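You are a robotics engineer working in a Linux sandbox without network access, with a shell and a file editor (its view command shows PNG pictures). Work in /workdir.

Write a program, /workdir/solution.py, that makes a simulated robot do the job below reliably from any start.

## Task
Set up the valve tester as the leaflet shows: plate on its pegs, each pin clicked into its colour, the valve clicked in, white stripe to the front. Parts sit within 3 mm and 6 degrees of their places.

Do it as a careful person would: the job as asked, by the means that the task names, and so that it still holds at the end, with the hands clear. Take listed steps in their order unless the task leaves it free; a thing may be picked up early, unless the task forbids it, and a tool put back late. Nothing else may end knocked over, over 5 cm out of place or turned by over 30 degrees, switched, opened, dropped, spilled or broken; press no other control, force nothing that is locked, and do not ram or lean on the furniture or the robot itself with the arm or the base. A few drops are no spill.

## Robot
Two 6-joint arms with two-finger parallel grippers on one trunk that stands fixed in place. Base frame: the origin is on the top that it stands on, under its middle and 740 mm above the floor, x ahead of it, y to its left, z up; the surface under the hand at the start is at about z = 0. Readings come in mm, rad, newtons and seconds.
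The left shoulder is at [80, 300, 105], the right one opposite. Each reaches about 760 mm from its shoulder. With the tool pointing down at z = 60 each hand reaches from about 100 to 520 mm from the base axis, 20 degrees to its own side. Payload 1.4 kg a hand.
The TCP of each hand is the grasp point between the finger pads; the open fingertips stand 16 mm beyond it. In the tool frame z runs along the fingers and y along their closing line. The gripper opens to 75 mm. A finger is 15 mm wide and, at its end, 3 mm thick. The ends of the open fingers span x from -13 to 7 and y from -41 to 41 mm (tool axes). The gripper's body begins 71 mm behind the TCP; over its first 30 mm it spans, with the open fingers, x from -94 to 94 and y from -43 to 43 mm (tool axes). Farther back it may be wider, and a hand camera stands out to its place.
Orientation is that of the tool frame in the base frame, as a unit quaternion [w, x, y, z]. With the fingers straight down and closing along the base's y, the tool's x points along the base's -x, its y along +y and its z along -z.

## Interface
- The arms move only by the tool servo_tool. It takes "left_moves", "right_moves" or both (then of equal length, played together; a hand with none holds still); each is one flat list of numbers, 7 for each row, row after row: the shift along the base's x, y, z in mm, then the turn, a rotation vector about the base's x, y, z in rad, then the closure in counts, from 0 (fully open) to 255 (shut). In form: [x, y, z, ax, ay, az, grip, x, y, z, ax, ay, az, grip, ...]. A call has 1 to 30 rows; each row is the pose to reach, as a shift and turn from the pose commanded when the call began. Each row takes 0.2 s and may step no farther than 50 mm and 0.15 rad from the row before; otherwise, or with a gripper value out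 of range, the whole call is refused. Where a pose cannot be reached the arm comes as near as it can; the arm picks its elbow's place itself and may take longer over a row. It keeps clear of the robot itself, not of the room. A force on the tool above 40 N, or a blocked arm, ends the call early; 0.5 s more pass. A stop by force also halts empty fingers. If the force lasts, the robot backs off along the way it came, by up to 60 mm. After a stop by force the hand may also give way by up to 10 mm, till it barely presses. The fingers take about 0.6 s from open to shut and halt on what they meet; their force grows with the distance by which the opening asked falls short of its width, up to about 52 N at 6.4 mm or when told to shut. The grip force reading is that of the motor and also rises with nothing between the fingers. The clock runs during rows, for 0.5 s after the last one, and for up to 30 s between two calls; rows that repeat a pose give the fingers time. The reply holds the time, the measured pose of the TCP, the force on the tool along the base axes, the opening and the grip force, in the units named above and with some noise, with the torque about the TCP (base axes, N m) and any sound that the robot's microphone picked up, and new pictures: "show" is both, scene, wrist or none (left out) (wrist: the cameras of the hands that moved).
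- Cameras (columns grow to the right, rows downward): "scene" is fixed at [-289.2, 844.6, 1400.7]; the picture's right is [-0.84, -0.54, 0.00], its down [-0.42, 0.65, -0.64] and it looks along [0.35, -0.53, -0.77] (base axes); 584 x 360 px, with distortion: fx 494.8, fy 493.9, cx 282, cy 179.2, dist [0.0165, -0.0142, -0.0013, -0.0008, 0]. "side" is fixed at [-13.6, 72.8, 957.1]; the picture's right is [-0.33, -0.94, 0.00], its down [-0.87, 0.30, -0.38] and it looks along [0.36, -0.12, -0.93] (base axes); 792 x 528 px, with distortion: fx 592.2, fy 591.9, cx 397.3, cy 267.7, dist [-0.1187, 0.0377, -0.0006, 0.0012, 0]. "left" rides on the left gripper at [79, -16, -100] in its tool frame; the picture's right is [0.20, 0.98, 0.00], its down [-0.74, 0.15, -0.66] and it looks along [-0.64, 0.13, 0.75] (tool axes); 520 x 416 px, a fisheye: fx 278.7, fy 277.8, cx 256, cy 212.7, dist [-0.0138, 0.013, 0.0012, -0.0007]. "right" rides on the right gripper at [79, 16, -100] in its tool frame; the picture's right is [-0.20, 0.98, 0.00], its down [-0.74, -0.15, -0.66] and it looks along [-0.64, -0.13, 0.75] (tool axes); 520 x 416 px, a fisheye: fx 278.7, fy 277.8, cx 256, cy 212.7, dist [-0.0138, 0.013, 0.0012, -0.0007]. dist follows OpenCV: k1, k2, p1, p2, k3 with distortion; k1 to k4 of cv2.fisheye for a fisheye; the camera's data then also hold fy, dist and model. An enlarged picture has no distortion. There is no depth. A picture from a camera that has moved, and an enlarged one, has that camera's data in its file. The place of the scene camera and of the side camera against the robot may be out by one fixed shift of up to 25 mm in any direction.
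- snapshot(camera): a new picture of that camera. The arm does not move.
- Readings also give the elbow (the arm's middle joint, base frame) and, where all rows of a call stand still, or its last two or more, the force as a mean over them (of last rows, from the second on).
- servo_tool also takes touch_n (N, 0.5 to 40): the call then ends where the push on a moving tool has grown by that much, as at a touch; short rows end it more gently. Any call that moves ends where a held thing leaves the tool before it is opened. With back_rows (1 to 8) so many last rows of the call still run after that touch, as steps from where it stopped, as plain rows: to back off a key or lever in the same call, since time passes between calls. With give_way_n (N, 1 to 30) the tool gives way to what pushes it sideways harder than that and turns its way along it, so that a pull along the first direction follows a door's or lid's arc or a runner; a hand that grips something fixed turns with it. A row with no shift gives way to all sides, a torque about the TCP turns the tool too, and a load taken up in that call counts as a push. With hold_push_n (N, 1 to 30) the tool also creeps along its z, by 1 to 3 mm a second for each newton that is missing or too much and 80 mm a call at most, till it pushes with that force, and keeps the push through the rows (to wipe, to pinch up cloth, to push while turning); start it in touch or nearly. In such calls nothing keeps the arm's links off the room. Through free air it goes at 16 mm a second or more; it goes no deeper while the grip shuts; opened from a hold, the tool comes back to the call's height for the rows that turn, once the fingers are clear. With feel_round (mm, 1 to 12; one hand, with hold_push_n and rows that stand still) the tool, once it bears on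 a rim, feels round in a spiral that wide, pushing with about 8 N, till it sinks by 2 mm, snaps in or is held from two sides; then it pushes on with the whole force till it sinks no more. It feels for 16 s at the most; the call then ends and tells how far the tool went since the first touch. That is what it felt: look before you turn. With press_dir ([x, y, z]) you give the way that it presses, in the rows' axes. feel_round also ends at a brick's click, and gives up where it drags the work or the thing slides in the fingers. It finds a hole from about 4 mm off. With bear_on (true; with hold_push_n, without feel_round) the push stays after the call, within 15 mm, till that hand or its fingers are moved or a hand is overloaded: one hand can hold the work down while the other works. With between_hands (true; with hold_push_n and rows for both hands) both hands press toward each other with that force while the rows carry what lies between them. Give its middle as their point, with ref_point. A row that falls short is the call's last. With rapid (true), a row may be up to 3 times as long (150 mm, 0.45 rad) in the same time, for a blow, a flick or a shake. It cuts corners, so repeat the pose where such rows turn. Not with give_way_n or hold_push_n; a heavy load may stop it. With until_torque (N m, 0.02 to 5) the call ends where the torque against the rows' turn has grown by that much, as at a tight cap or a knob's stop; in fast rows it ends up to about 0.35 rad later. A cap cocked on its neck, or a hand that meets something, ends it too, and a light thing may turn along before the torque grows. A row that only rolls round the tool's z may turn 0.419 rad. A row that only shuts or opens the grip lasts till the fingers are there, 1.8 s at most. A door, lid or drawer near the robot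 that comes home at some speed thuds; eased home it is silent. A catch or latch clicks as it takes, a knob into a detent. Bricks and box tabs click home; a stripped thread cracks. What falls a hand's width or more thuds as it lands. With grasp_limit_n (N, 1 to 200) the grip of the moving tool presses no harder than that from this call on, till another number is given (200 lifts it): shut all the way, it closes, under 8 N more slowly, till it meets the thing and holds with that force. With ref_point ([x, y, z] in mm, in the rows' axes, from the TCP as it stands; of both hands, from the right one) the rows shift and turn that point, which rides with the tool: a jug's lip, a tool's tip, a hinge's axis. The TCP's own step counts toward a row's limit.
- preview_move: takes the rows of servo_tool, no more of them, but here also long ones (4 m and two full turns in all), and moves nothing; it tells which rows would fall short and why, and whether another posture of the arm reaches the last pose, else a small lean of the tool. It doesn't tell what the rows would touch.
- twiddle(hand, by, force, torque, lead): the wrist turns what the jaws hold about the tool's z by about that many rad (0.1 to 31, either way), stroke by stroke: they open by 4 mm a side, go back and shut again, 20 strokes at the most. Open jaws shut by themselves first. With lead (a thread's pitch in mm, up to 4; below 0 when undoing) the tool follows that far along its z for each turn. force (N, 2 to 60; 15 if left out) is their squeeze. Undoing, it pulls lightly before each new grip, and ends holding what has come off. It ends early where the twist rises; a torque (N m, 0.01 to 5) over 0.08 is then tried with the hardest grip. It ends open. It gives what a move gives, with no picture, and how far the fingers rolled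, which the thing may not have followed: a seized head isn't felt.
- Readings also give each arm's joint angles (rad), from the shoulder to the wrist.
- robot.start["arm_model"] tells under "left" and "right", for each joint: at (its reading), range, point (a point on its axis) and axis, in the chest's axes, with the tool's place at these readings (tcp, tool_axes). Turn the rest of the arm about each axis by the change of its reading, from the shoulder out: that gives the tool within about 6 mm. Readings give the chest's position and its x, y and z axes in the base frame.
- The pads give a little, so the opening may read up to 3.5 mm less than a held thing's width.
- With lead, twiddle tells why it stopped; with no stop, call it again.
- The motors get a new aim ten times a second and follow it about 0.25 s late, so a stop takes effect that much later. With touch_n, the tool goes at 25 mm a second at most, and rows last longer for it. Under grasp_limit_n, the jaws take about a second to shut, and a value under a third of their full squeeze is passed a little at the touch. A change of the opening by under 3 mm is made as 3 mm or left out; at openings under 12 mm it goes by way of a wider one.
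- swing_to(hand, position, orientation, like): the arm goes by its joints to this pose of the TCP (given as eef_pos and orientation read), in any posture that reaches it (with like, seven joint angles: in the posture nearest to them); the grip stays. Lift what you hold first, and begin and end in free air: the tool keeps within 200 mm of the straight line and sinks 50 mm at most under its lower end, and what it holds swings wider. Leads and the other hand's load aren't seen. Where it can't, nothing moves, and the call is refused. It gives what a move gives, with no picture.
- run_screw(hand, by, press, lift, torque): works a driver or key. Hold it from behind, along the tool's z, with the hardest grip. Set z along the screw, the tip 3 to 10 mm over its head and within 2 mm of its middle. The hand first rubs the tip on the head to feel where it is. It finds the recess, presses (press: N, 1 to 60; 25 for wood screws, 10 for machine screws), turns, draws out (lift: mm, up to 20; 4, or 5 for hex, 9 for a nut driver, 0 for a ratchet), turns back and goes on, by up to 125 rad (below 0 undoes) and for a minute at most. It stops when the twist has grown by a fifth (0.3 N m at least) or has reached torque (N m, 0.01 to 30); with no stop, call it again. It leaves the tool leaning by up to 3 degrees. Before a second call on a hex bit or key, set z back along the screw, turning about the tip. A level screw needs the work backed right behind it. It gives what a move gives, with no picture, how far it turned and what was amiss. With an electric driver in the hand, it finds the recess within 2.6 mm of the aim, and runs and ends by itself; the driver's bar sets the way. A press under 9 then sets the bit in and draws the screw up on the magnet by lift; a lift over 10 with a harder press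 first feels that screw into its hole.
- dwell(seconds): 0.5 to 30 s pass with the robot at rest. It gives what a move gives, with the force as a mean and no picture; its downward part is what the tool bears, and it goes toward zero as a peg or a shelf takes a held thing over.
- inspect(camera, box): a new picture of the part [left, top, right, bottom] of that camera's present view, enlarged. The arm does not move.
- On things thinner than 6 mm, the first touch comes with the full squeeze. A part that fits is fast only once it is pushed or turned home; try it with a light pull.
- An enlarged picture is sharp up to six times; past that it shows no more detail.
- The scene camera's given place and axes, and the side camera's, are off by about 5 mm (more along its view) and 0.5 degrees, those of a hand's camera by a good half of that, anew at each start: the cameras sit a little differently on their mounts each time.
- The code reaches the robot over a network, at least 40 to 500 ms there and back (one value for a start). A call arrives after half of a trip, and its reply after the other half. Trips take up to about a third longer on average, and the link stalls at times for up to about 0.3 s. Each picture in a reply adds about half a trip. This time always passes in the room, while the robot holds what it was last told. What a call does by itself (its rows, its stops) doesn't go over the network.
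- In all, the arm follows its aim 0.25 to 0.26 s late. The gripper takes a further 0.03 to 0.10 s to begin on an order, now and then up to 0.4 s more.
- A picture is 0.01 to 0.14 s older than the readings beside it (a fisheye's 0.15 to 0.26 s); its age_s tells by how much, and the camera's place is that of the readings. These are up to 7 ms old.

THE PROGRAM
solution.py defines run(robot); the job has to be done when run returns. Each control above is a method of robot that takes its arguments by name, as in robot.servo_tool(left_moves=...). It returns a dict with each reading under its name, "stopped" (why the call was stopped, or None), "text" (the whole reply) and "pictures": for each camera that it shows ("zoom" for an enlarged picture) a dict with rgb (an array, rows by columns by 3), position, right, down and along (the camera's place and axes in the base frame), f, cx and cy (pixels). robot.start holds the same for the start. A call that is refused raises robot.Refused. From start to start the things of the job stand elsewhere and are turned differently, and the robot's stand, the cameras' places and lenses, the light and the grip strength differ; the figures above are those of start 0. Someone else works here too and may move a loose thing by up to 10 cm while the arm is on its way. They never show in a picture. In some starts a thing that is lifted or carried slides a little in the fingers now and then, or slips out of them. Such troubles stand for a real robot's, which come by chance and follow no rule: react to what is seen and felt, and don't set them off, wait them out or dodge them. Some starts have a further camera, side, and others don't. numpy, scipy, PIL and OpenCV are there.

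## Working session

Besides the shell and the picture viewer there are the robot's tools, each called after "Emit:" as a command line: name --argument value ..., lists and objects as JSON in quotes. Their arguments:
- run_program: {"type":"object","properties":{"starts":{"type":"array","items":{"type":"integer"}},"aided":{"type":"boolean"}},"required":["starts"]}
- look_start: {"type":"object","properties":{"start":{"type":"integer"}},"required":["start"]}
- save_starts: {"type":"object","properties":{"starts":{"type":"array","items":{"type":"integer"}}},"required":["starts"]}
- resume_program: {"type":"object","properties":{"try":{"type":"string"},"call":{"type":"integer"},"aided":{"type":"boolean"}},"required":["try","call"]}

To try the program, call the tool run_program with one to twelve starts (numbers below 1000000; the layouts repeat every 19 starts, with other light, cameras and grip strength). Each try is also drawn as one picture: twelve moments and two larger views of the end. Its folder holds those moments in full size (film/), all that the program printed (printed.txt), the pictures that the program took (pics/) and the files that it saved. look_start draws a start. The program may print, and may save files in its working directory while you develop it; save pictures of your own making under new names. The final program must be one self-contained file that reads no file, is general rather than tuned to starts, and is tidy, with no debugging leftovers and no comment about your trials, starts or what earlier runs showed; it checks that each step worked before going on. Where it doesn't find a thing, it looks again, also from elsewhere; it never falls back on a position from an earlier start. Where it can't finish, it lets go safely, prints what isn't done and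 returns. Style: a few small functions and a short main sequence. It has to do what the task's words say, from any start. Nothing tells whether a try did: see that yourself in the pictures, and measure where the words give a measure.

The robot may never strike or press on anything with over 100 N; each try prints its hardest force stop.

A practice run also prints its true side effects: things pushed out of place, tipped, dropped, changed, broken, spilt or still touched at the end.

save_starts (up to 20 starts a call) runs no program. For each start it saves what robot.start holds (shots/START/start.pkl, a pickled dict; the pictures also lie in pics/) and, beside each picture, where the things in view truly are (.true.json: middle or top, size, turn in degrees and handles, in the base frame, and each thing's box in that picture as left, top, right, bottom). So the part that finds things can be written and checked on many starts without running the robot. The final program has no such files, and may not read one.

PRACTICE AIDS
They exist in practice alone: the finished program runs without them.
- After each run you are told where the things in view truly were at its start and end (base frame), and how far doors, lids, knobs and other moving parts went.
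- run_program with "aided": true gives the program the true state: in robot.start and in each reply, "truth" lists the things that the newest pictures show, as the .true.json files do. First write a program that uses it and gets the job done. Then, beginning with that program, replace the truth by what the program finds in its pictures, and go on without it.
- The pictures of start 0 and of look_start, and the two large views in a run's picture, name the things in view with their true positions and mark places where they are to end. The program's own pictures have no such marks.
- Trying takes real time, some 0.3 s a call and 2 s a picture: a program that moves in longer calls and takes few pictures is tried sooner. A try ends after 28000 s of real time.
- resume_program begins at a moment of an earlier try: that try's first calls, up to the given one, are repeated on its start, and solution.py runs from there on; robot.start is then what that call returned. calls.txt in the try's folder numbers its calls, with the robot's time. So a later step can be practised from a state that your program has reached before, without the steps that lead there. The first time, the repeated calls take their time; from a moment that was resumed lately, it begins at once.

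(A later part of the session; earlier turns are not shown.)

View /workdir/tmp/a.png

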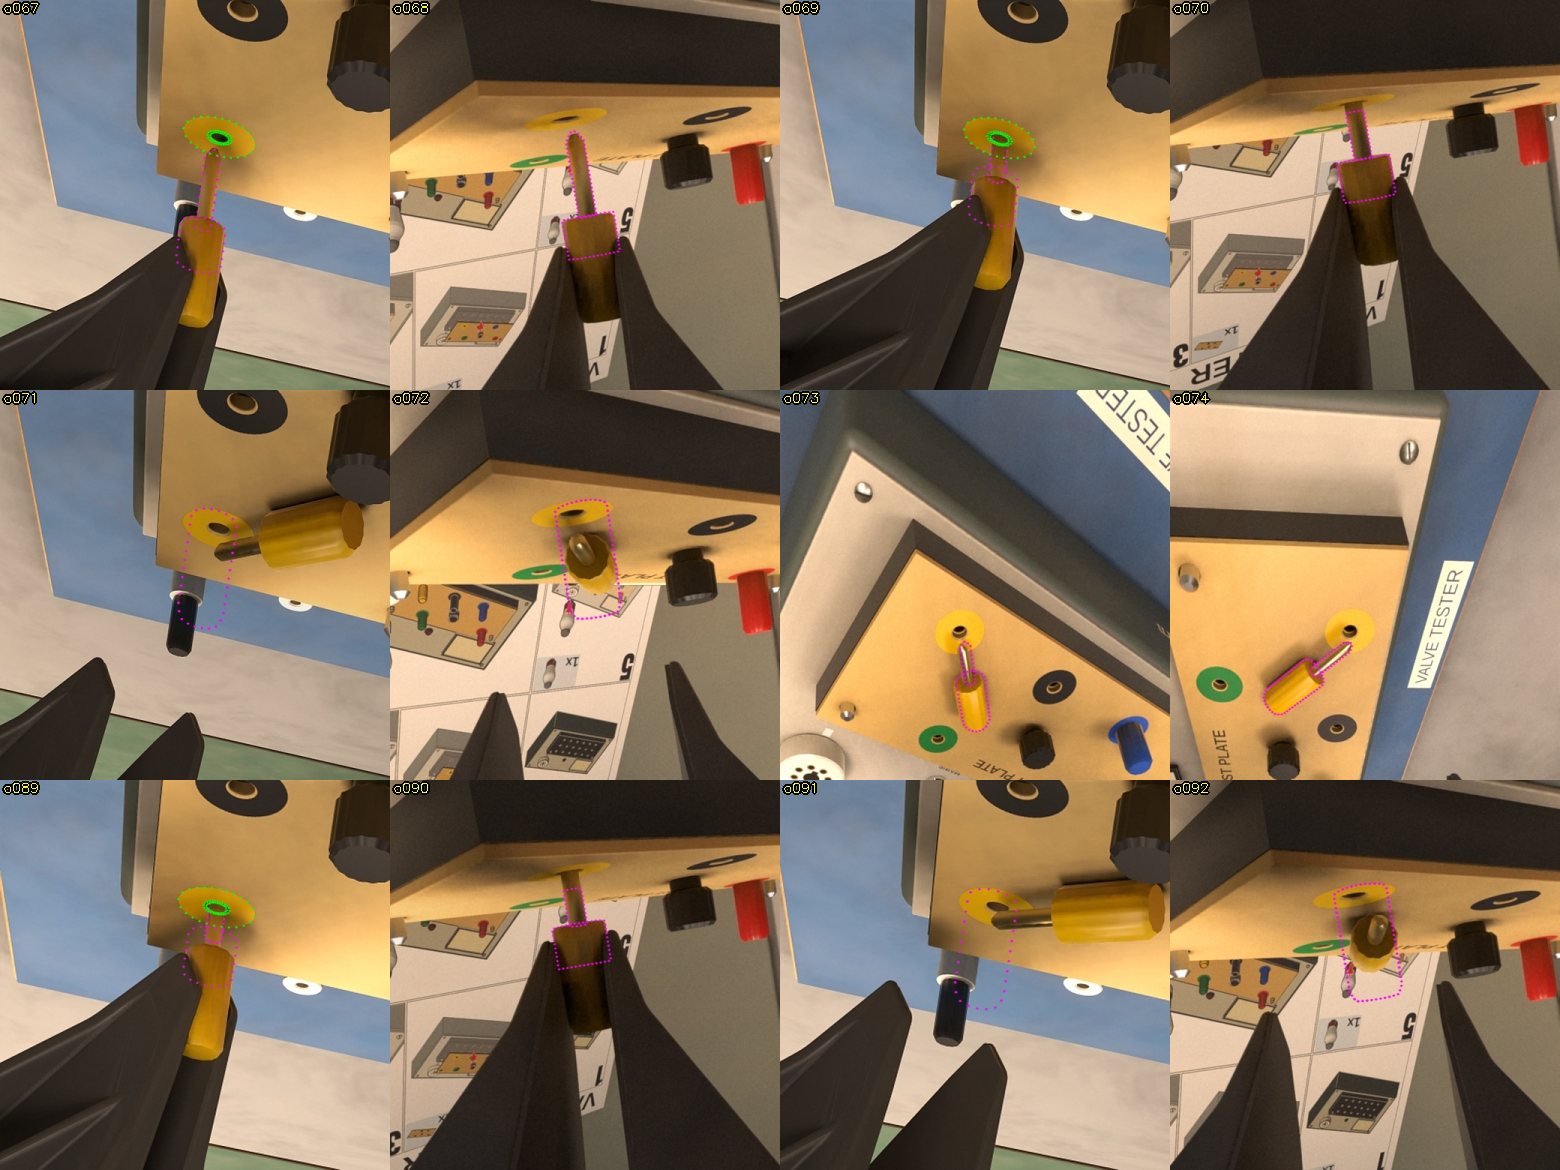

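```bash
cd /workdir && wc -l src/*.py && cat src/00_head.py src/10_geom.py src/20_view.py src/22_fit.py
```

```text
   22 src/00_head.py
   93 src/10_geom.py
   89 src/20_view.py
   95 src/22_fit.py
  227 src/30_arm.py
  181 src/40_kit.py
   73 src/50_tester.py
  212 src/60_bench.py
   85 src/70_plan.py
  138 src/80_skills.py
   56 src/90_main.py
 1271 total
"""Sets up the valve tester: plate on its pegs, pins in their colours, valve in its socket.

The hands' cameras first study the tester's jacks, which tells where the tester stands and how far
the arms are off their readings. Each part is then found, gripped and guided in while both hands'
cameras watch it. Lengths are in mm and angles in rad; a pose is a 4 x 4 matrix, or a stack of them.
"""
from contextlib import suppress
from itertools import combinations, permutations, product

import cv2
import numpy as np
from scipy.ndimage import gaussian_filter, maximum_filter, maximum_filter1d
from scipy.optimize import least_squares
from scipy.spatial.transform import Rotation

X, Y, Z = np.eye(3)
DEG = np.pi / 180


class Trouble(Exception):
    """A step did not work."""


# ---------------------------------------------------------------- geometry

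def pose(shift=(0, 0, 0), turn=(0, 0, 0)):
    shift, turn = np.broadcast_arrays(shift, turn)
    T = np.zeros(shift.shape[:-1] + (4, 4))
    T[..., :3, :3] = Rotation.from_rotvec(np.array(turn, float).reshape(-1, 3)).as_matrix().reshape(*turn.shape, 3)
    T[..., :3, 3], T[..., 3, 3] = shift, 1
    return T


def rot(axis, angle):
    return pose(turn=np.multiply.outer(angle, axis))


def place(T):
    return T[..., :3, 3]


def apply(T, points):
    points = np.asarray(points) @ np.swapaxes(T[..., :3, :3], -1, -2)
    return points + (place(T)[..., None, :] if points.ndim >= T.ndim > 2 else place(T))


def inv(T):
    return np.linalg.inv(T)


def length(v):
    return np.linalg.norm(v, axis=-1)


def unit(v):
    return v / (length(v)[..., None] + 1e-12)


def ramp(value, low, high):
    return np.clip((value - low) / (high - low), 0, 1)


def change(old, new):
    """Shift and turn, along the base axes, that take one pose to another."""
    turn = Rotation.from_matrix((new @ inv(old))[..., :3, :3]).as_rotvec()
    return np.concatenate([place(new) - place(old), turn], -1)


def changed(T, step):
    return pose(place(T) + step[..., :3], step[..., 3:]) @ pose(-place(T)) @ T


def raised(T, height):
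    return pose(np.multiply.outer(height, Z)) @ T


def heading_of(v):
    return np.arctan2(v[..., 1], v[..., 0])


def hand_pose(point, heading, tilt):
    """Fingers down, then tilted so that they point towards the heading."""
    return pose(point) @ rot(Z, heading) @ rot(Y, np.pi - tilt)


def every(*choices):
    """All combinations of the choices, as one array for each."""
    return np.array(list(product(*choices)), float).T


def prism(low, high, radius=0, half=(0, 0), at=(0, 0)):
    """An upright solid, a box widened by a radius, as its pose and its sizes."""
    return pose((*at, (low + high) / 2)), np.array([*half, (high - low) / 2, radius])


def placed(T, solids):
    return [(T @ middle, sizes) for middle, sizes in solids]


def gaps(points, solids):
    """How far each point is from the nearest solid; below zero inside one."""
    def beyond(a, b):
        return np.sqrt(np.maximum(a, 0)**2 + np.maximum(b, 0)**2) + np.minimum(np.maximum(a, b), 0)
    columns = np.vstack([points.reshape(-1, 3).T, np.ones(points.size // 3)], dtype=np.float32)
    nearest = np.full(columns.shape[1], 1e3, np.float32)
    for middle, sizes in solids:
        x, y, up = abs(np.float32(inv(middle)[:3]) @ columns) - np.float32(sizes[:3, None])
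        nearest = np.minimum(nearest, beyond(beyond(x, y) - np.float32(sizes[3]), up))
    return nearest.reshape(points.shape[:-1])


def clearance(poses, balls, solids):
    """For each pose, how far its balls (x, y, z, radius) stay from the solids."""
    return (gaps(apply(poses, balls[:, :3]), solids) - balls[:, 3]).min(-1)


# ---------------------------------------------------------------- pictures

class View:
    """An enlarged (pinhole) picture and the pose of its camera."""

    def __init__(self, picture, camera):
        self.rgb = np.asarray(picture["rgb"], np.float32)
        self.f, self.centre = picture["f"], np.array([picture["cx"], picture["cy"]])
        self.camera, self.painted = camera, {}

    def project(self, points):
        local = apply(inv(self.camera), points)
        return local[..., :2] / np.maximum(local[..., 2:], 1) * self.f + self.centre

    def on_level(self, pixels, z):
        rays = np.c_[(pixels - self.centre) / self.f, np.ones(len(pixels))] @ self.camera[:3, :3].T
        return place(self.camera) + rays * (z - self.camera[2, 3]) / np.minimum(rays[:, 2:], -1e-3)

    def sample(self, points, paint=None):
        """At a table of points: the colours (NaN outside the picture), and how well they suit a paint."""
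        if paint not in self.painted:
            self.painted[paint] = np.dstack([self.rgb, paint(self.rgb) if paint else 0 * self.rgb[..., 0] + 1])
        values = cv2.remap(self.painted[paint], self.project(points).astype(np.float32), None, cv2.INTER_LINEAR,
                           borderValue=(np.nan, np.nan, np.nan, 0))
        return values[..., :3], values[..., 3]


def camera_pose(picture):
    axes = np.array([picture["right"], picture["down"], picture["along"]]).T
    return pose(picture["position"], Rotation.from_matrix(axes).as_rotvec())


def hsv(colours):
    return np.moveaxis(cv2.cvtColor(colours / 255, cv2.COLOR_RGB2HSV), -1, 0)


def hue_paint(hue, leeway, saturation):
    """A paint tells how well colours suit it, from 0 to 1."""
    def paint(colours):
        h, s, v = hsv(colours)
        return (ramp(abs((h - hue + 180) % 360 - 180), 1.6 * leeway, leeway)
                * ramp(s, saturation - 0.08, saturation + 0.08) * ramp(v, 0.05, 0.1))
    return paint


def blueness(colours):
    red, _, blue = np.moveaxis(colours, -1, 0)
    return (blue - red) / (blue + red + 30)


def dark(colours):
    return ramp(hsv(colours)[2], 0.45, 0.27) * ramp(blueness(colours), 0.18, 0.1)


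def black(colours):
    red, green, _ = np.moveaxis(colours, -1, 0)
    return dark(colours) * ramp(abs((green - red) / (green + red + 30) + 0.1), 0.22, 0.15)


def glossy(paint):
    """The paint on a shiny part, which looks dark where it mirrors things of other colours."""
    return lambda colours: np.maximum(paint(colours), 0.75 * dark(colours))


def brass(colours):
    red, green, blue = np.moveaxis(colours, -1, 0)
    return 0.25 + 0.75 * ramp((np.minimum(red, green) - blue) / (blue + red + 30), -0.04, 0.06)


def pale(colours):
    _, s, v = hsv(colours)
    return ramp(s, 0.48, 0.34) * ramp(v, 0.12, 0.25) * ramp(blueness(colours), 0.09, 0.02)


def white(colours):
    return pale(colours) * ramp(hsv(colours)[2], 0.35, 0.65)


PAINTS = {"red": hue_paint(0, 16, 0.45), "yellow": hue_paint(47, 12, 0.62), "green": hue_paint(135, 30, 0.35),
          "blue": hue_paint(222, 12, 0.5), "black": black}


def spots(view, paint, area, radius, most=3):
    """Where on a level table of points, 2 mm apart, the view shows a patch of this paint; best first."""
    suits = view.sample(area, paint)[1]
    clear = gaussian_filter(suits, radius / 4) - 1.3 * gaussian_filter(suits, 1.3 * radius)
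    peaks = (clear > max(0.12, 0.4 * clear.max())) & (clear == maximum_filter(clear, int(1.5 * radius)))
    return area[peaks][np.argsort(-clear[peaks])][:most]

# ---------------------------------------------------------------- fitting shapes to pictures
# A shape is a list of convex pieces, each as its corners and its paint (or None).

def lathe(profile, at=(0, 0)):
    """Corners of a round piece from its (radius, height) pairs."""
    angles = np.arange(0, 360, 10) * DEG
    return np.array([(at[0] + r * np.cos(a), at[1] + r * np.sin(a), z) for r, z in profile for a in angles])


def brick(*spans):
    return every(*spans).T


def best(fits):
    """Of several (pose, score) pairs, the one with the highest score."""
    return max(fits, key=lambda one: one[1], default=(None, 0))


def outline(corners, eye):
    """Points along a piece's outline as seen from the eye, and unit steps out of it across the view."""
    sight = unit(corners.mean(0) - eye)
    right = unit(np.cross(sight, (0.6, 0.48, 0.64)))
    rays = (corners - eye) / ((corners - eye) @ sight)[:, None]
    flat = 300 * rays @ np.c_[right, np.cross(sight, right)]
    loop = cv2.convexHull(flat.astype(np.float32), returnPoints=False).ravel()
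    loop = np.r_[loop, loop[0]]
    run = np.r_[0, np.cumsum(np.linalg.norm(np.diff(flat[loop], axis=0), axis=1) + 1e-6)]
    count = int(np.clip(run[-1] / 2, 24, 80))
    places = np.interp((np.arange(count) + 0.5) / count * run[-1], run, np.arange(len(loop)))
    first = places.astype(int)
    a, b = corners[loop[first]], corners[loop[first + 1]]
    points = a + (b - a) * (places - first)[:, None]
    return points, unit(np.cross(b - a, points - eye))


def contrast(one, other):
    return np.nan_to_num(length((one - other) / (one + other + 50)))


def likeness(shape, view, poses, width):
    """For many poses near the first: whether a border lies within the width of each outline point."""
    found = []
    for corners, paint in shape:
        points, out = outline(corners, apply(inv(poses[0]), place(view.camera)))
        inward = np.minimum(width, ((points - corners.mean(0)) * out).sum(1, keepdims=True))
        (inner, within), (outer, beyond) = (view.sample(apply(poses, points + far * out), paint) for far in (-inward, width))
        jump = contrast(inner, outer)
        found.append(within * (1 - 0.7 * beyond * bool(paint)) * jump**2 / (jump**2 + 0.1**2))
    return np.hstack(found)


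def edges(shape, view, T, offsets):
    """For each outline point: how it moves across with the pose, and how clear an edge lies at each offset."""
    eye = apply(inv(T), place(view.camera))
    stride = int(round(max(1.2 * length(eye) / view.f / (offsets[1] - offsets[0]), 1)))
    wider = (np.arange(len(offsets) + 6 * stride) - 3 * stride) * (offsets[1] - offsets[0]) + offsets[0]
    levers, clearness = [], []

    def at(values, shift):
        return values[:, (3 + shift) * stride:][:, :len(offsets)]
    for corners, paint in shape:
        points, out = outline(corners, eye)
        colours, suits = view.sample(apply(T, points[:, None] + out[:, None] * wider[:, None]), paint)
        jump = np.pad(contrast(colours[:, 2 * stride:], colours[:, :-2 * stride]), ((0, 0), (stride, stride)))
        peaks = at(jump * (jump >= maximum_filter1d(jump, 2 * stride + 1)), 0)
        suits = np.maximum(at(suits, -2), at(suits, -3)) * (1 - 0.5 * at(suits, 2) * bool(paint))
        levers.append(np.c_[out, np.cross(points, out)])
        clearness.append(suits * peaks**2 / (peaks**2 + 0.04**2))
    return np.vstack(levers), np.vstack(clearness)


def fit(shape, views, start, spread, trials=200):
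    """The pose that lays a shape's outline on the edges seen, and the share of it that finds an edge.

    The spread tells how far the start may be out, along and about its own axes.
    """
    spread = np.maximum(spread, 1e-6)
    chance, step, coarsest = np.random.default_rng(0), np.zeros(6), min(spread[:3].max(), 3)
    for scale, width in ((1, 0.73 * coarsest), (0.55, coarsest / 2), (0.25, coarsest / 3)):
        steps = step + chance.normal(size=(trials, 6)) * spread * scale * (np.arange(trials) > 0)[:, None]
        scores = np.hstack([likeness(shape, view, start @ pose(steps[:, :3], steps[:, 3:]), width) for view in views])
        step = steps[np.argmax(scores.mean(1) - 0.003 * ((steps / spread)**2).sum(1))]
    finest = max(1.0, *(4 * length(place(view.camera) - place(start)) / view.f for view in views))
    for reach in np.geomspace(max(coarsest, finest), finest, 3):
        offsets, T, move = np.linspace(-reach, reach, 61), start @ pose(step[:3], step[3:]), np.zeros(6)
        levers, clearness = map(np.vstack, zip(*(edges(shape, view, T, offsets) for view in views)))
        for width in reach * np.array([0.25, 0.2, 0.15, 0.12, 0.1, 0.1]):
            pull = clearness * np.exp(-0.5 * ((offsets - (levers @ move)[:, None]) / width)**2)
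            targets, weights = pull @ offsets / (pull.sum(1) + 1e-9), pull.max(1) / (4 * width)**2
            move = np.linalg.solve(levers.T * weights @ levers + np.diag(spread**-2),
                                   levers.T * weights @ targets - step / spread**2)
        step = step + move
    close = abs(offsets - (levers @ move)[:, None]) < 0.2 + reach / 4
    return start @ pose(step[:3], step[3:]), (clearness * close).max(1).mean()
```

```bash
cd /workdir && cat src/30_arm.py src/40_kit.py src/50_tester.py
```

```text
# ---------------------------------------------------------------- arms

UPPER_ARM, FOREARM, WRIST_LINK, ELBOW_CRANK = 264.0, 252.2, 74.2, 0.240
WRIST_TO_TCP = rot(Y, np.pi) @ pose((44.6, 0, 165.8))
JOINT_LIMITS = np.array([[-2.58, -1.53, 0.5, -1.53, -1.53, -2.05], [2.58, 2.05, 3.05, 1.53, 1.53, 2.05]])
ERROR_SIZES = np.r_[0.02, 0.015, 0.015, 0.05, 0.05, 0.03, 4, 4, 4, 0.006, 0.006, 0.006, 2, 2, 1]
STIFFNESS = np.array([80, 80, 80, 10, 10, 10])      # N m / rad
FINGER_TIP, FINGER_HALF = 16, 6
HAND_SPACE = [prism(-30, 36, 20, (28, 44), (-22, 0)), prism(-150, -15, 22, (98, 46), (3, 0)),
              prism(-330, -130, 75, at=(-45, 0))]      # what the other hand has to stay out of


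def finger_balls(opening, sides=(-1, 1), faces=(0, 1)):
    """The fingers as balls in the tool frame; they grow away from the tips, to leave room there."""
    return np.array([(x, side * (opening / 2 + face * min(2.6 + 0.1 * back + 0.003 * back**2, 22)), FINGER_TIP - back, 0.03 * back)
                     for back in (0, 4, 8, 13, 19, 26, 34, 44, 58, 73) for side in sides for face in faces
                     for x in np.linspace(FINGER_HALF, -FINGER_HALF - back * (0.72 + back / 135), 3 + int(back**0.5))])


class Arm:
    """One arm with its camera. Its poses are true ones: the readings less the errors found so far."""
    latest = None

    def __init__(self, robot, side):
        self.robot, self.side = robot, side
        self.base = np.array(robot.start["chest position"]) + robot.start["arm_model"][side]["point"][0] * (X + Y)
        self.body = [prism(0, 150, 50, at=self.base[:2]), prism(0, 900, 60)]      # its own foot, and the trunk
        self.errors = np.zeros(15)      # joint zeros, camera shift and turn, base shift
        self.fix = None                 # undoes what is left of them at the place where the hand is at work
        self.tcp_seen = None            # where the camera sees the TCP, in its own frame
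        self.snapped = self.fell_short = False
        self.lens = robot.start["pictures"][side]
        self.grip, self.load, self.held = 0, None, None     # closure, the part held, its pose in the tool
        Arm.latest = robot.start
        self.given_mount = inv(self.reading()) @ camera_pose(self.lens)
        self.park = hand_pose((300, self.base[1], 250), 0, 30 * DEG)

    def forward(self, q):
        swing, shoulder, elbow, wrist, lean, roll = np.moveaxis(q, -1, 0)
        fore, tilt = shoulder + elbow - ELBOW_CRANK, np.pi - shoulder - elbow - wrist
        out = 20 + UPPER_ARM * np.sin(shoulder) + FOREARM * np.sin(fore) + WRIST_LINK * np.sin(tilt)
        up = UPPER_ARM * np.cos(shoulder) + FOREARM * np.cos(fore) - WRIST_LINK * np.cos(tilt)
        return (pose(self.base) @ rot(Z, swing) @ pose(np.stack([out, 0 * up, up], -1))
                @ rot(Y, -tilt) @ rot(X, lean) @ rot(Z, roll) @ WRIST_TO_TCP)

    def joints(self, T):
        wrist = pose(-self.base) @ T @ inv(WRIST_TO_TCP)
        swing = heading_of(place(wrist))
        wrist = rot(Z, -swing) @ wrist
        tilt = np.arctan2(-wrist[..., 0, 2], wrist[..., 2, 2])
        lean = np.arcsin(np.clip(-wrist[..., 1, 2], -1, 1))
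        roll = np.arctan2(wrist[..., 1, 0], wrist[..., 1, 1])
        out, up = wrist[..., 0, 3] - 20 - WRIST_LINK * np.sin(tilt), wrist[..., 2, 3] + WRIST_LINK * np.cos(tilt)
        bend = np.arccos(np.clip((out**2 + up**2 - UPPER_ARM**2 - FOREARM**2) / (2 * UPPER_ARM * FOREARM), -1, 1))
        shoulder = np.arctan2(out, up) - np.arctan2(FOREARM * np.sin(bend), UPPER_ARM + FOREARM * np.cos(bend))
        elbow = bend + ELBOW_CRANK
        return np.stack([swing, shoulder, elbow, np.pi - tilt - shoulder - elbow, lean, roll], -1)

    def slack(self, q):
        """What the joints stand off their readings: wrong zeros, and the sag under the arm's weight."""
        upper, hand = np.sin(q[..., 1:2]), np.sin(q[..., 1:4].sum(-1, keepdims=True))
        sag = upper * (0, 1.05, 0, 0, 0, 0) + hand * (0, 1.1, 0, 0.6, 0, 0) + (0, -0.9, 0.8, 0.6, 0, 0)
        return self.errors[:6] + sag * DEG

    def offset(self):
        return (pose() if self.fix is None else self.fix) @ pose(self.errors[12:])

    def true_pose(self, q):
        return self.offset() @ self.forward(q + self.slack(q))

    def motor_angles(self, T):
        q = self.joints(inv(self.offset()) @ T)
        return q - self.slack(q - self.slack(q))

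    def margin(self, T):
        """How far the joints stay from their ends."""
        q = self.motor_angles(T)
        return np.minimum(q - JOINT_LIMITS[0], JOINT_LIMITS[1] - q).min(-1)

    def reading(self):
        w, x, y, z = Arm.latest[self.side + "_orientation"]
        return pose(Arm.latest[self.side + "_eef_pos"], Rotation.from_quat([x, y, z, w]).as_rotvec())

    def tool(self):
        return self.true_pose(self.joints(self.reading()))

    def mount(self):
        return self.given_mount @ pose(self.errors[6:9], self.errors[9:12])

    def width(self):
        return Arm.latest[self.side + "_gripper_width"]

    def balls(self, opening):
        """The hand, with the space that its fingers close over, as balls in the tool frame."""
        body = [(x, y, -77, 18) for x in (-79, -56, -33, -9) for y in (-30, 0, 30)]
        wrist = [(-45, 0, z, 36) for z in (-110, -140, -170, -200)]
        lens = place(self.given_mount)
        camera = [(*(lens + (8, 0, -12) + corner), 10) for corner in brick((-7, 7), (-7, 7), (-7, 7))]
        stalk = [(x, lens[1] * x / 80, -118, 14) for x in (0, 20, 40, 60)]
        return np.vstack([finger_balls(opening), finger_balls(0, [0], [0]), body, wrist, camera, stalk])

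    def rows(self, steps):
        return {self.side + "_moves": [float(v) for step in steps for v in (*step, self.grip)]}

    def can_play(self, steps):
        return "fall short" not in self.robot.preview_move(**self.rows(steps))["text"]

    def reaches(self, T):
        """Whether the hand can come down to a pose clear of the robot's body; near the body, the robot is asked."""
        if clearance(T, self.balls(0), self.body) > 70:
            return True
        nearer = pose(6 * unit((self.base - place(T)) * (1, 1, 0))) @ T
        descent = self.motor_angles(raised(nearer, np.array([45, 30, 15, 0])))
        way = np.r_[np.linspace(self.joints(self.reading()), descent[0], 6)[1:-1], descent]
        return self.can_play(change(self.reading(), self.forward(way)))

    def play(self, steps, **options):
        """Runs rows given as shifts and turns from the present command."""
        try:
            Arm.latest = self.robot.servo_tool(**self.rows(steps), **options)
        except self.robot.Refused as refusal:
            raise Trouble(f"a move of the {self.side} arm was refused: {refusal}") from None
        self.snapped |= "snap" in str(Arm.latest.get("heard"))
        self.fell_short = "out of reach" in Arm.latest["text"]
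        if Arm.latest["stopped"]:
            raise Trouble(f"the {self.side} arm stopped: {Arm.latest['stopped']}")

    def follow(self, path):
        for first in range(0, len(path), 30):
            self.play(change(self.reading(), self.forward(self.motor_angles(path[first:first + 30]))))

    def line(self, goal, pace=20):
        """Straight to the goal, so many mm a row."""
        start = self.tool()
        step = change(start, goal)
        rows = int(max(length(step[:3]) / pace, length(step[3:]) / 0.08)) + 1
        self.follow(changed(start, np.minimum(np.arange(1, rows + 2) / rows, 1)[:, None] * step))

    def arc(self, q0, q1):
        """The poses on the way between two postures when all joints turn evenly."""
        far = length(change(self.true_pose(q0), self.true_pose(q1)) / (28, 28, 28, 0.11, 0.11, 0.11))
        rows = int(max(far, abs(q1 - q0).max() / 0.07)) + 1
        return self.true_pose(np.linspace(q0, q1, rows + 1)[1:])

    def lower(self, goal):
        """Comes down to a pose in ever shorter steps, as the joints stick and slip; returns how high it ends."""
        lead = 0
        while (height := change(goal, self.tool())[2]) > 1.2:
            if lead > 18:
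                if self.fell_short:
                    raise Trouble(f"the {self.side} hand cannot reach down")
                self.play(np.outer((0.5, 1, 1), (0, 0, lead - 3, 0, 0, 0)))
                break
            stage = raised(goal, min(0.3 * height - 1, height - 2.5))
            self.line(stage, 3 + height / 8)
            lead += change(stage, self.tool())[2]
        return height

    def hop(self, goal):
        """Goes up and comes down anew, which frees the joints and so takes the tool over the goal."""
        self.follow(raised(goal, np.array([8, 14, 14, 11, 8, 6, 4, 4])))

    def settle(self, goal):
        for tries_left in (2, 1, 0):
            if self.lower(goal) > 3.5:
                raise Trouble(f"something blocks the {self.side} hand")
            miss = change(self.tool(), goal)
            if tries_left and (length(miss[:2]) > 1.5 or miss[2] > 2 or length(miss[3:]) > 2 * DEG):
                self.hop(goal)
            else:
                return

    def push(self, forces):
        """Pushes the load straight down, harder and harder, till it snaps in; then takes the push off.

        Each joint is set off by what it will give under the force, so that nothing pushes sideways.
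        """
        q = self.joints(self.reading())
        levers = change(self.forward(q) @ self.held, self.forward(q + np.eye(6) / 1000) @ self.held)[:, 2]

        def steps(old, new):
            poses = self.forward(q - np.outer(np.linspace(old, new, 4 + abs(new - old) // 5), levers / STIFFNESS))
            return change(poses[0], np.r_[poses[1:], poses[-1:]])
        force = 0
        for harder in forces:
            if self.snapped or Arm.latest[self.side + "_ft_force"][2] > 29 or not self.can_play(steps(force, harder)):
                break
            self.play(steps(force, harder))
            force = harder
        self.play(steps(force, 0))

    def set_opening(self, width, **options):
        self.grip = int(np.clip(round(255 * (1 - width / 75)), 0, 255))
        self.play(np.zeros((3, 6)), **options)

    def look(self, point, radius):
        """An enlarged picture of what lies within the radius of a point."""
        local = apply(inv(self.tool() @ self.mount()), point)
        f, (rows, columns) = self.lens["f"], self.lens["rgb"].shape[:2]
        middle = (self.lens["cx"], self.lens["cy"]) + unit(local[:2]) * np.arctan2(length(local[:2]), local[2]) * f
        half = np.clip(f * np.arctan2(radius, length(local)), 30, 150)
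        middle = np.clip(middle, half, (columns - half, rows - half))
        box = [int(v) for v in (*(middle - half), *(middle + half))]
        picture = self.robot.inspect(camera=self.side, box=box)["pictures"]["zoom"]
        q = self.joints(camera_pose(picture) @ inv(self.given_mount))
        view = View(picture, self.true_pose(q) @ self.mount())
        view.joints, view.tool = q, self.true_pose(q)
        return view

    def sight_fingers(self):
        """Finds the open fingers in the camera's picture, which tells how the camera sits on the hand."""
        view = self.look(apply(self.tool(), 6 * Z), 54)
        fingers = [(np.array([(x, side * (self.width() / 2 + face * (2.45 + 0.19 * back)), FINGER_TIP - back)
                              for back in (0, 24) for face in (0, 1) for x in (FINGER_HALF, -5.5 - 0.8 * back)]), dark)
                   for side in (-1, 1)]
        seen, score = fit(fingers, [view], view.tool, (3, 3, 3, 0, 0, 0), 600)
        if score > 0.42:
            self.tcp_seen = place(inv(view.camera) @ seen)

    def watching(self, point, heading, elevation, distance, above):
        """The tool pose from which the camera sees a point at such an angle above the fingertips."""
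        lens = place(self.mount())
        tool = hand_pose(point, heading, np.pi / 2 - elevation - np.arctan2(lens[0], -lens[2]) + above)
        sight = (rot(Z, heading) @ rot(Y, elevation))[..., :3, 0]
        return pose(-sight * np.expand_dims(distance, -1) - tool[..., :3, :3] @ lens) @ tool


# ---------------------------------------------------------------- the kit
# The tester's frame lies on the middle of its jack block, x to the back, y to the left.

BOARD, PANEL, BLOCK_TOP = 11, 79, 95
PLATE_THICK, CUP_HEIGHT, HOLDER_HEIGHT = 3, 20, 16
JACKS = brick((-26, 0, 26), (-65, -39, -13, 13, 39, 65), (0,))
PEGS, SOCKET_AT = ((30, -85), (30, 85)), (88, -78)
SLOTS = {"blue": (-26, 39), "red": (26, 65), "yellow": (-26, -65), "green": (26, -39), "black": (-26, -13)}
SOCKET = [(lathe([(17, -16), (17, -2), (16, -1)], SOCKET_AT), None), (lathe([(4.2, -1)], SOCKET_AT), dark)]
SOCKET += [(lathe([(1.55, -1)], SOCKET_AT + 8.77 * np.array([np.cos(a), np.sin(a)])), dark)
           for a in np.arange(22.5, 360, 45) * DEG]
CUP = [(lathe([(8, -20), (8, 0)]), pale), (lathe([(8, 0)]), white), (lathe([(2.6, 0)]), None)]
TESTER_SOLIDS = [prism(-84, -13, half=(90, 125), at=(35, 0)), prism(-16, 0, half=(42, 95)),
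                 prism(-16, -1, 17, at=SOCKET_AT), *(prism(0, 10, 3, at=at) for at in PEGS)]
LEAFLET_SOLID = prism(-95, 180, half=(100, 230), at=(290, 0))
HEADINGS = np.arange(0, 360, 15) * DEG
UPRIGHT, LYING = (3, 3, 1.5, 0, 0, 0), (1.5, 4, 4, 0.2, 0, 0)


def lying(point, heading):
    """The pose of a part on its side: its z is level, its x points down."""
    return pose(point) @ rot(Z, heading) @ rot(Y, np.pi / 2)


def pinch(point, heading, tilt, below):
    """The tool pose that takes a point between the fingers, their lowest corner so far below it."""
    depth = (below - FINGER_HALF * abs(np.sin(tilt))) / np.cos(tilt)
    return hand_pose(point, heading, tilt) @ pose(np.multiply.outer(depth - FINGER_TIP, Z))


def seated(held):
    """Where a round part comes to lie in the tool when the fingers close on it: its axis midway between them."""
    axis = held[..., :3, 2]
    nearest = place(held) - axis * (place(held) * axis).sum(-1, keepdims=True)
    return pose(nearest * (X + Z), np.cross(axis, unit(axis * (X + Z)))) @ pose(-nearest) @ held


def grips_from_above(height, below, tilts, best_tilt):
    """Grips of an upright round part, in its frame, and how well each is liked."""
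    heading, tilt = every(HEADINGS, tilts)
    return pinch(height * Z, heading, tilt * DEG, below), -abs(tilt - best_tilt) / 30


class Part:
    """What is known of a part: where it is and how clearly it was seen there, where it was taken, where it goes."""
    pose = origin = target = None
    score, cameras, faintest = 0, 2, 0.3

    def firm(self, grips):
        """Which of the grips hold well enough to guide the part in."""
        return True

    def tester_in(self, view, tester, reach):
        """The tester's pose by the landmark at this part's place, which tells only the shift across the view."""
        steps = np.arange(-reach, reach + 1, 3)
        starts = pose(brick(steps, steps, (0,)) @ view.camera[:3, :3].T) @ tester
        seen, score = best(fit(self.landmark, [view], T, (1.5, 1.5, 1.5, 0, 0, 0), 100) for T in starts)
        shift, sight = place(seen) - place(tester), unit(place(self.target) - place(view.camera))
        return pose(shift - sight * (shift @ sight)) @ tester if score > self.least + 0.1 else None


class Plate(Part):
    name, goal, spins, depth = "plate", pose(), [0], 10
    thickness, opening, pushes, height, seat, stands = 16, 34, [6], 19, 0, 1.5
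    shape = exposed = [(brick((-42, 42), (-95, 95), (PLATE_THICK,)), None),
                       *((lathe([(9.5, PLATE_THICK)], at), PAINTS[colour]) for colour, at in SLOTS.items()),
                       *((lathe([(2.6, PLATE_THICK)], at), None) for at in SLOTS.values()),
                       *((lathe([(3.4, PLATE_THICK)], at), None) for at in PEGS)]
    solids = [prism(0, PLATE_THICK, half=(42, 95)), prism(0, 19, 8)]
    balls = brick(np.linspace(-42, 42, 7), np.linspace(-95, 95, 14), (1.5,), (1.5,))
    middle, size, elevation, least = 0, 105, 40, 0.45
    cameras, in_hand = 1, (4, 4, 4, 0.03, 0.05, 0.05)

    def tester_in(self, view, tester, reach):
        seen, count = find_jacks(view)
        return seen if count >= 16 else None

    def guesses(self, view, area):
        seen = {colour: spots(view, PAINTS[colour], area + PLATE_THICK * Z, 9) for colour in ("red", "green", "blue")}
        for one, other in combinations(seen, 2):
            span = np.subtract(SLOTS[other], SLOTS[one])
            for a, b in product(seen[one], seen[other]):
                if abs(length((b - a)[:2]) - length(span)) < 10:
                    yield pose(a, Z * (heading_of(b - a) - heading_of(span))) @ pose(-np.r_[SLOTS[one], PLATE_THICK])

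    def spread(self, T):
        return 4, 4, 3, 0.02, 0.02, 0.04

    def shown(self, T):
        return self.shape

    def grips(self, T):
        return grips_from_above(14, 9, (0, 10, 20, 30), 20)

    def resting(self, points, headings):
        return pose(points + BOARD * Z) @ rot(Z, headings)


class Pin(Part):
    spins, depth = HEADINGS, 19
    thickness, opening, pushes, height, seat, stands = 12, 21, range(12, 45, 5), 24, 7, 15
    solids = [prism(0, 24, 6), prism(-19, 0, 2)]
    balls = np.array([(0, 0, z, 6 if z > 0 else 2) for z in (-17, -11, -5, 5, 12, 19)])
    middle, size, elevation, least = 0, 30, 25, 0.45
    in_hand, faintest = (3.5, 1.2, 3.5, 0.02, 0.1, 0.02), 0.19

    def __init__(self, colour):
        self.name, self.paint, self.goal = colour + " pin", PAINTS[colour], pose((*SLOTS[colour], PLATE_THICK))
        body, shaft = lathe([(6, 0), (6, 22), (5, 24)]), lathe([(2, 0), (2, -17), (0.6, -19)])
        self.shape, self.shiny = [(body, self.paint), (shaft, brass)], glossy(self.paint)
        self.exposed = [(lathe([(6, 0), (6, 9)]), self.shiny), (shaft, None)]
        self.sunk = [(body, self.shiny), (body, None)]
        self.landmark = [(lathe([(radius, PLATE_THICK)], SLOTS[colour]), None) for radius in (9.5, 3.2, 2.5)]

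    def guesses(self, view, area):
        for point in spots(view, self.paint, area + (np.where(area[..., 2:] > PANEL, 6, CUP_HEIGHT) + 12) * Z, 7):
            yield pose(point - 12 * Z)
        for point, heading in product(spots(view, self.paint, area + 6 * Z, 7), HEADINGS[::2]):
            yield lying(point, heading) @ pose(-12 * Z)

    def spread(self, T):
        return UPRIGHT if T[2, 2] > 0.7 else LYING

    def shown(self, T):
        if T[2, 2] < 0.7:
            return self.shape
        return [self.shape[0], CUP[0]] if T[2, 3] < PANEL else self.sunk

    def grips(self, T):
        if T[2, 2] > 0.7:
            return grips_from_above(16, 8, (15, 25, 35, 45), 25)
        along, heading, skew, tilt = every((-19, -16, -12, -8, 9, 13, 17, 21, 24, 26), (0, 180), (-30, -15, 0, 15, 30),
                                           (-33, -25, -15, 0, 15, 30, 40))
        grips = inv(lying((0, 0, 0), 0)) @ pinch(np.outer(along, X), (heading + skew) * DEG, tilt * DEG, 5)
        free = clearance(grips, finger_balls(self.opening), self.solids) > 1.5
        return grips[free], (-abs(along - 9) / 20 - abs(tilt) / 100 - abs(skew) / 15)[free]

    def firm(self, grips):
        return abs(apply(grips, 13 * Z)[:, 2] - 11) < 9

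    def resting(self, points, headings):
        return lying(points + (BOARD + 6) * Z, headings)


class Valve(Part):
    name, goal, spins, depth = "valve", pose((*SOCKET_AT, -1)), [0], 15
    thickness, opening, pushes, height, seat, stands = 27, 55, range(12, 45, 5), 75, 7, 7
    shape = exposed = [(lathe([(15.7, 0), (15.7, 20)]), PAINTS["red"]),
                       (lathe([(14, 22), (20.3, 52), (20.3, 60), (13.5, 75)]), None),
                       (lathe([(13.1 * np.cos(a), 84 + 10.5 * np.sin(a)) for a in np.linspace(0, 1.5, 6)]), dark),
                       (brick((-16.2,), (-1.7, 1.7), (0, 19)), pale)]
    landmark = SOCKET
    solids = [prism(-16, 20, 17), prism(20, 94, 21)]
    balls = np.array([(0, 0, z, r) for z, r in ((-11, 4), (-4, 10), (10, 17), (30, 18), (55, 21), (80, 15))])
    middle, size, elevation, least = 25, 60, 22, 0.35
    in_hand = (3, 1.5, 3, 0.02, 0.06, 0.05)

    def guesses(self, view, area):
        for point in spots(view, PAINTS["red"], area + (HOLDER_HEIGHT + 10) * Z, 16, 2):
            yield self.by_stripe(view, fit(self.shape[:-1], [view], pose(point - 10 * Z), (6, 6, 2, 0.04, 0.04, 0), 500)[0])

    def by_stripe(self, view, T):
        """The pose turned so that the stripe is where the view shows it, or else where the view does not reach."""
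        turned = T @ rot(Z, np.arange(360) * DEG)
        facing = ramp(-unit(apply(inv(turned), place(view.camera))[:, :2])[:, 0], 0.3, 0.6)
        stripe = view.sample(apply(turned, brick((-16,), (0,), (6, 10, 14))), pale)[1].mean(1)
        return turned[gaussian_filter(facing * (stripe - 0.4), 4, mode="wrap").argmax()]

    def spread(self, T):
        return 3, 3, 2, 0.04, 0.04, 0.08

    def shown(self, T):
        return self.shape

    def grips(self, T):
        return grips_from_above(83, 8, (20, 30, 40), 30)

    def resting(self, points, headings):
        return self.pose @ rot(Z, HEADINGS)


# ---------------------------------------------------------------- the tester and the arms' errors

def jack_spots(view):
    """Middles of the bright brass rings on a dark ground."""
    light = view.rgb[..., :2].mean(2)
    ground = cv2.medianBlur(light.astype(np.uint8), 21).astype(np.float32)
    rise = np.clip((light - ground) / (0.6 * ground + 25), 0, 1)
    brass = (rise > 0.5) & (view.rgb[..., 2] < 0.85 * view.rgb[..., 0]) & (ground < 140)
    found = []
    for border in cv2.findContours(brass.astype(np.uint8), cv2.RETR_EXTERNAL, cv2.CHAIN_APPROX_NONE)[0]:
        hull = cv2.convexHull(border)
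        if 15 < cv2.contourArea(hull) < 3000:
            disc = cv2.fillConvexPoly(np.zeros_like(light), hull, 1)
            m = cv2.moments(np.maximum(cv2.dilate(disc, None) * rise, cv2.erode(disc, None)))
            found.append((m["m10"] / m["m00"], m["m01"] / m["m00"]))
    return np.array(found).reshape(-1, 2)


def match_jacks(points):
    """For each jack the index of its point, or -1; the points lie roughly as seen from above."""
    best, grid = np.full(len(JACKS), -1), JACKS[:, :2].copy()
    for middle in points:
        for a, b in permutations(points[abs(length(points - middle) - 26) < 8], 2):
            axes = np.array([a - middle, b - middle]) / 26
            if np.linalg.det(axes) < 0.6 or axes[1, 1] < 0.3:
                continue
            guess = middle + (grid - (0, 13)) @ axes
            for tolerance in (6, 4, 2):
                misses = length(guess[:, None] - points)
                hit = misses.min(1) < tolerance
                warp = cv2.findHomography(grid[hit], points[misses.argmin(1)[hit]])[0] if hit.sum() > 8 else None
                if warp is None:
                    break
                guess = cv2.perspectiveTransform(grid[None], warp)[0]
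            else:
                if hit.sum() > (best >= 0).sum():
                    best = np.where(hit, misses.argmin(1), -1)
    return best


def find_jacks(view):
    """The tester's pose as this view has it and how many jacks bear that out; None and 0 without any."""
    pixels = jack_spots(view)
    points = view.on_level(pixels, BLOCK_TOP)[:, :2]
    index = match_jacks(points)
    seen = index >= 0
    if not seen.any():
        return None, 0
    (cos, _, x), (sin, _, y) = cv2.estimateAffinePartial2D(JACKS[seen, :2], points[index[seen]], method=cv2.LMEDS)[0]
    guess = pose((x, y, BLOCK_TOP), Z * np.arctan2(sin, cos))
    best = least_squares(lambda s: (view.project(apply(changed(guess, s), JACKS[seen])) - pixels[index[seen]]).ravel(),
                         np.zeros(6), x_scale=(1, 1, 1, 0.01, 0.01, 0.01), loss="soft_l1", f_scale=0.2)
    return changed(guess, best.x), (length(best.fun.reshape(-1, 2)) < 1).sum()


def calibrate(sightings, tester):
    """Finds the errors that make each arm's sightings (joints, tester in the camera) agree; returns the tester."""
    def take(values):
        for arm, errors in zip(sightings, values[3:].reshape(len(sightings), -1)):
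            arm.errors = errors * ERROR_SIZES
        return pose((*values[:2], BLOCK_TOP), Z * values[2])

    def misfit(values):
        T = take(values)
        misses = [change(T, arm.true_pose(np.array(q)) @ arm.mount() @ np.array(seen))
                  for arm, (q, seen) in ((arm, zip(*pairs)) for arm, pairs in sightings.items())]
        fingers = [apply(arm.mount(), arm.tcp_seen) / 0.4 for arm in sightings if arm.tcp_seen is not None]
        return np.r_[(np.vstack(misses) / (0.8, 0.8, 0.8, 0.003, 0.003, 0.003)).ravel(), np.ravel(fingers), values[3:]]

    start = np.r_[tester[:2, 3], heading_of(tester[:, 0]), np.ravel([arm.errors / ERROR_SIZES for arm in sightings])]
    return take(least_squares(misfit, start, loss="soft_l1", f_scale=2).x)
```

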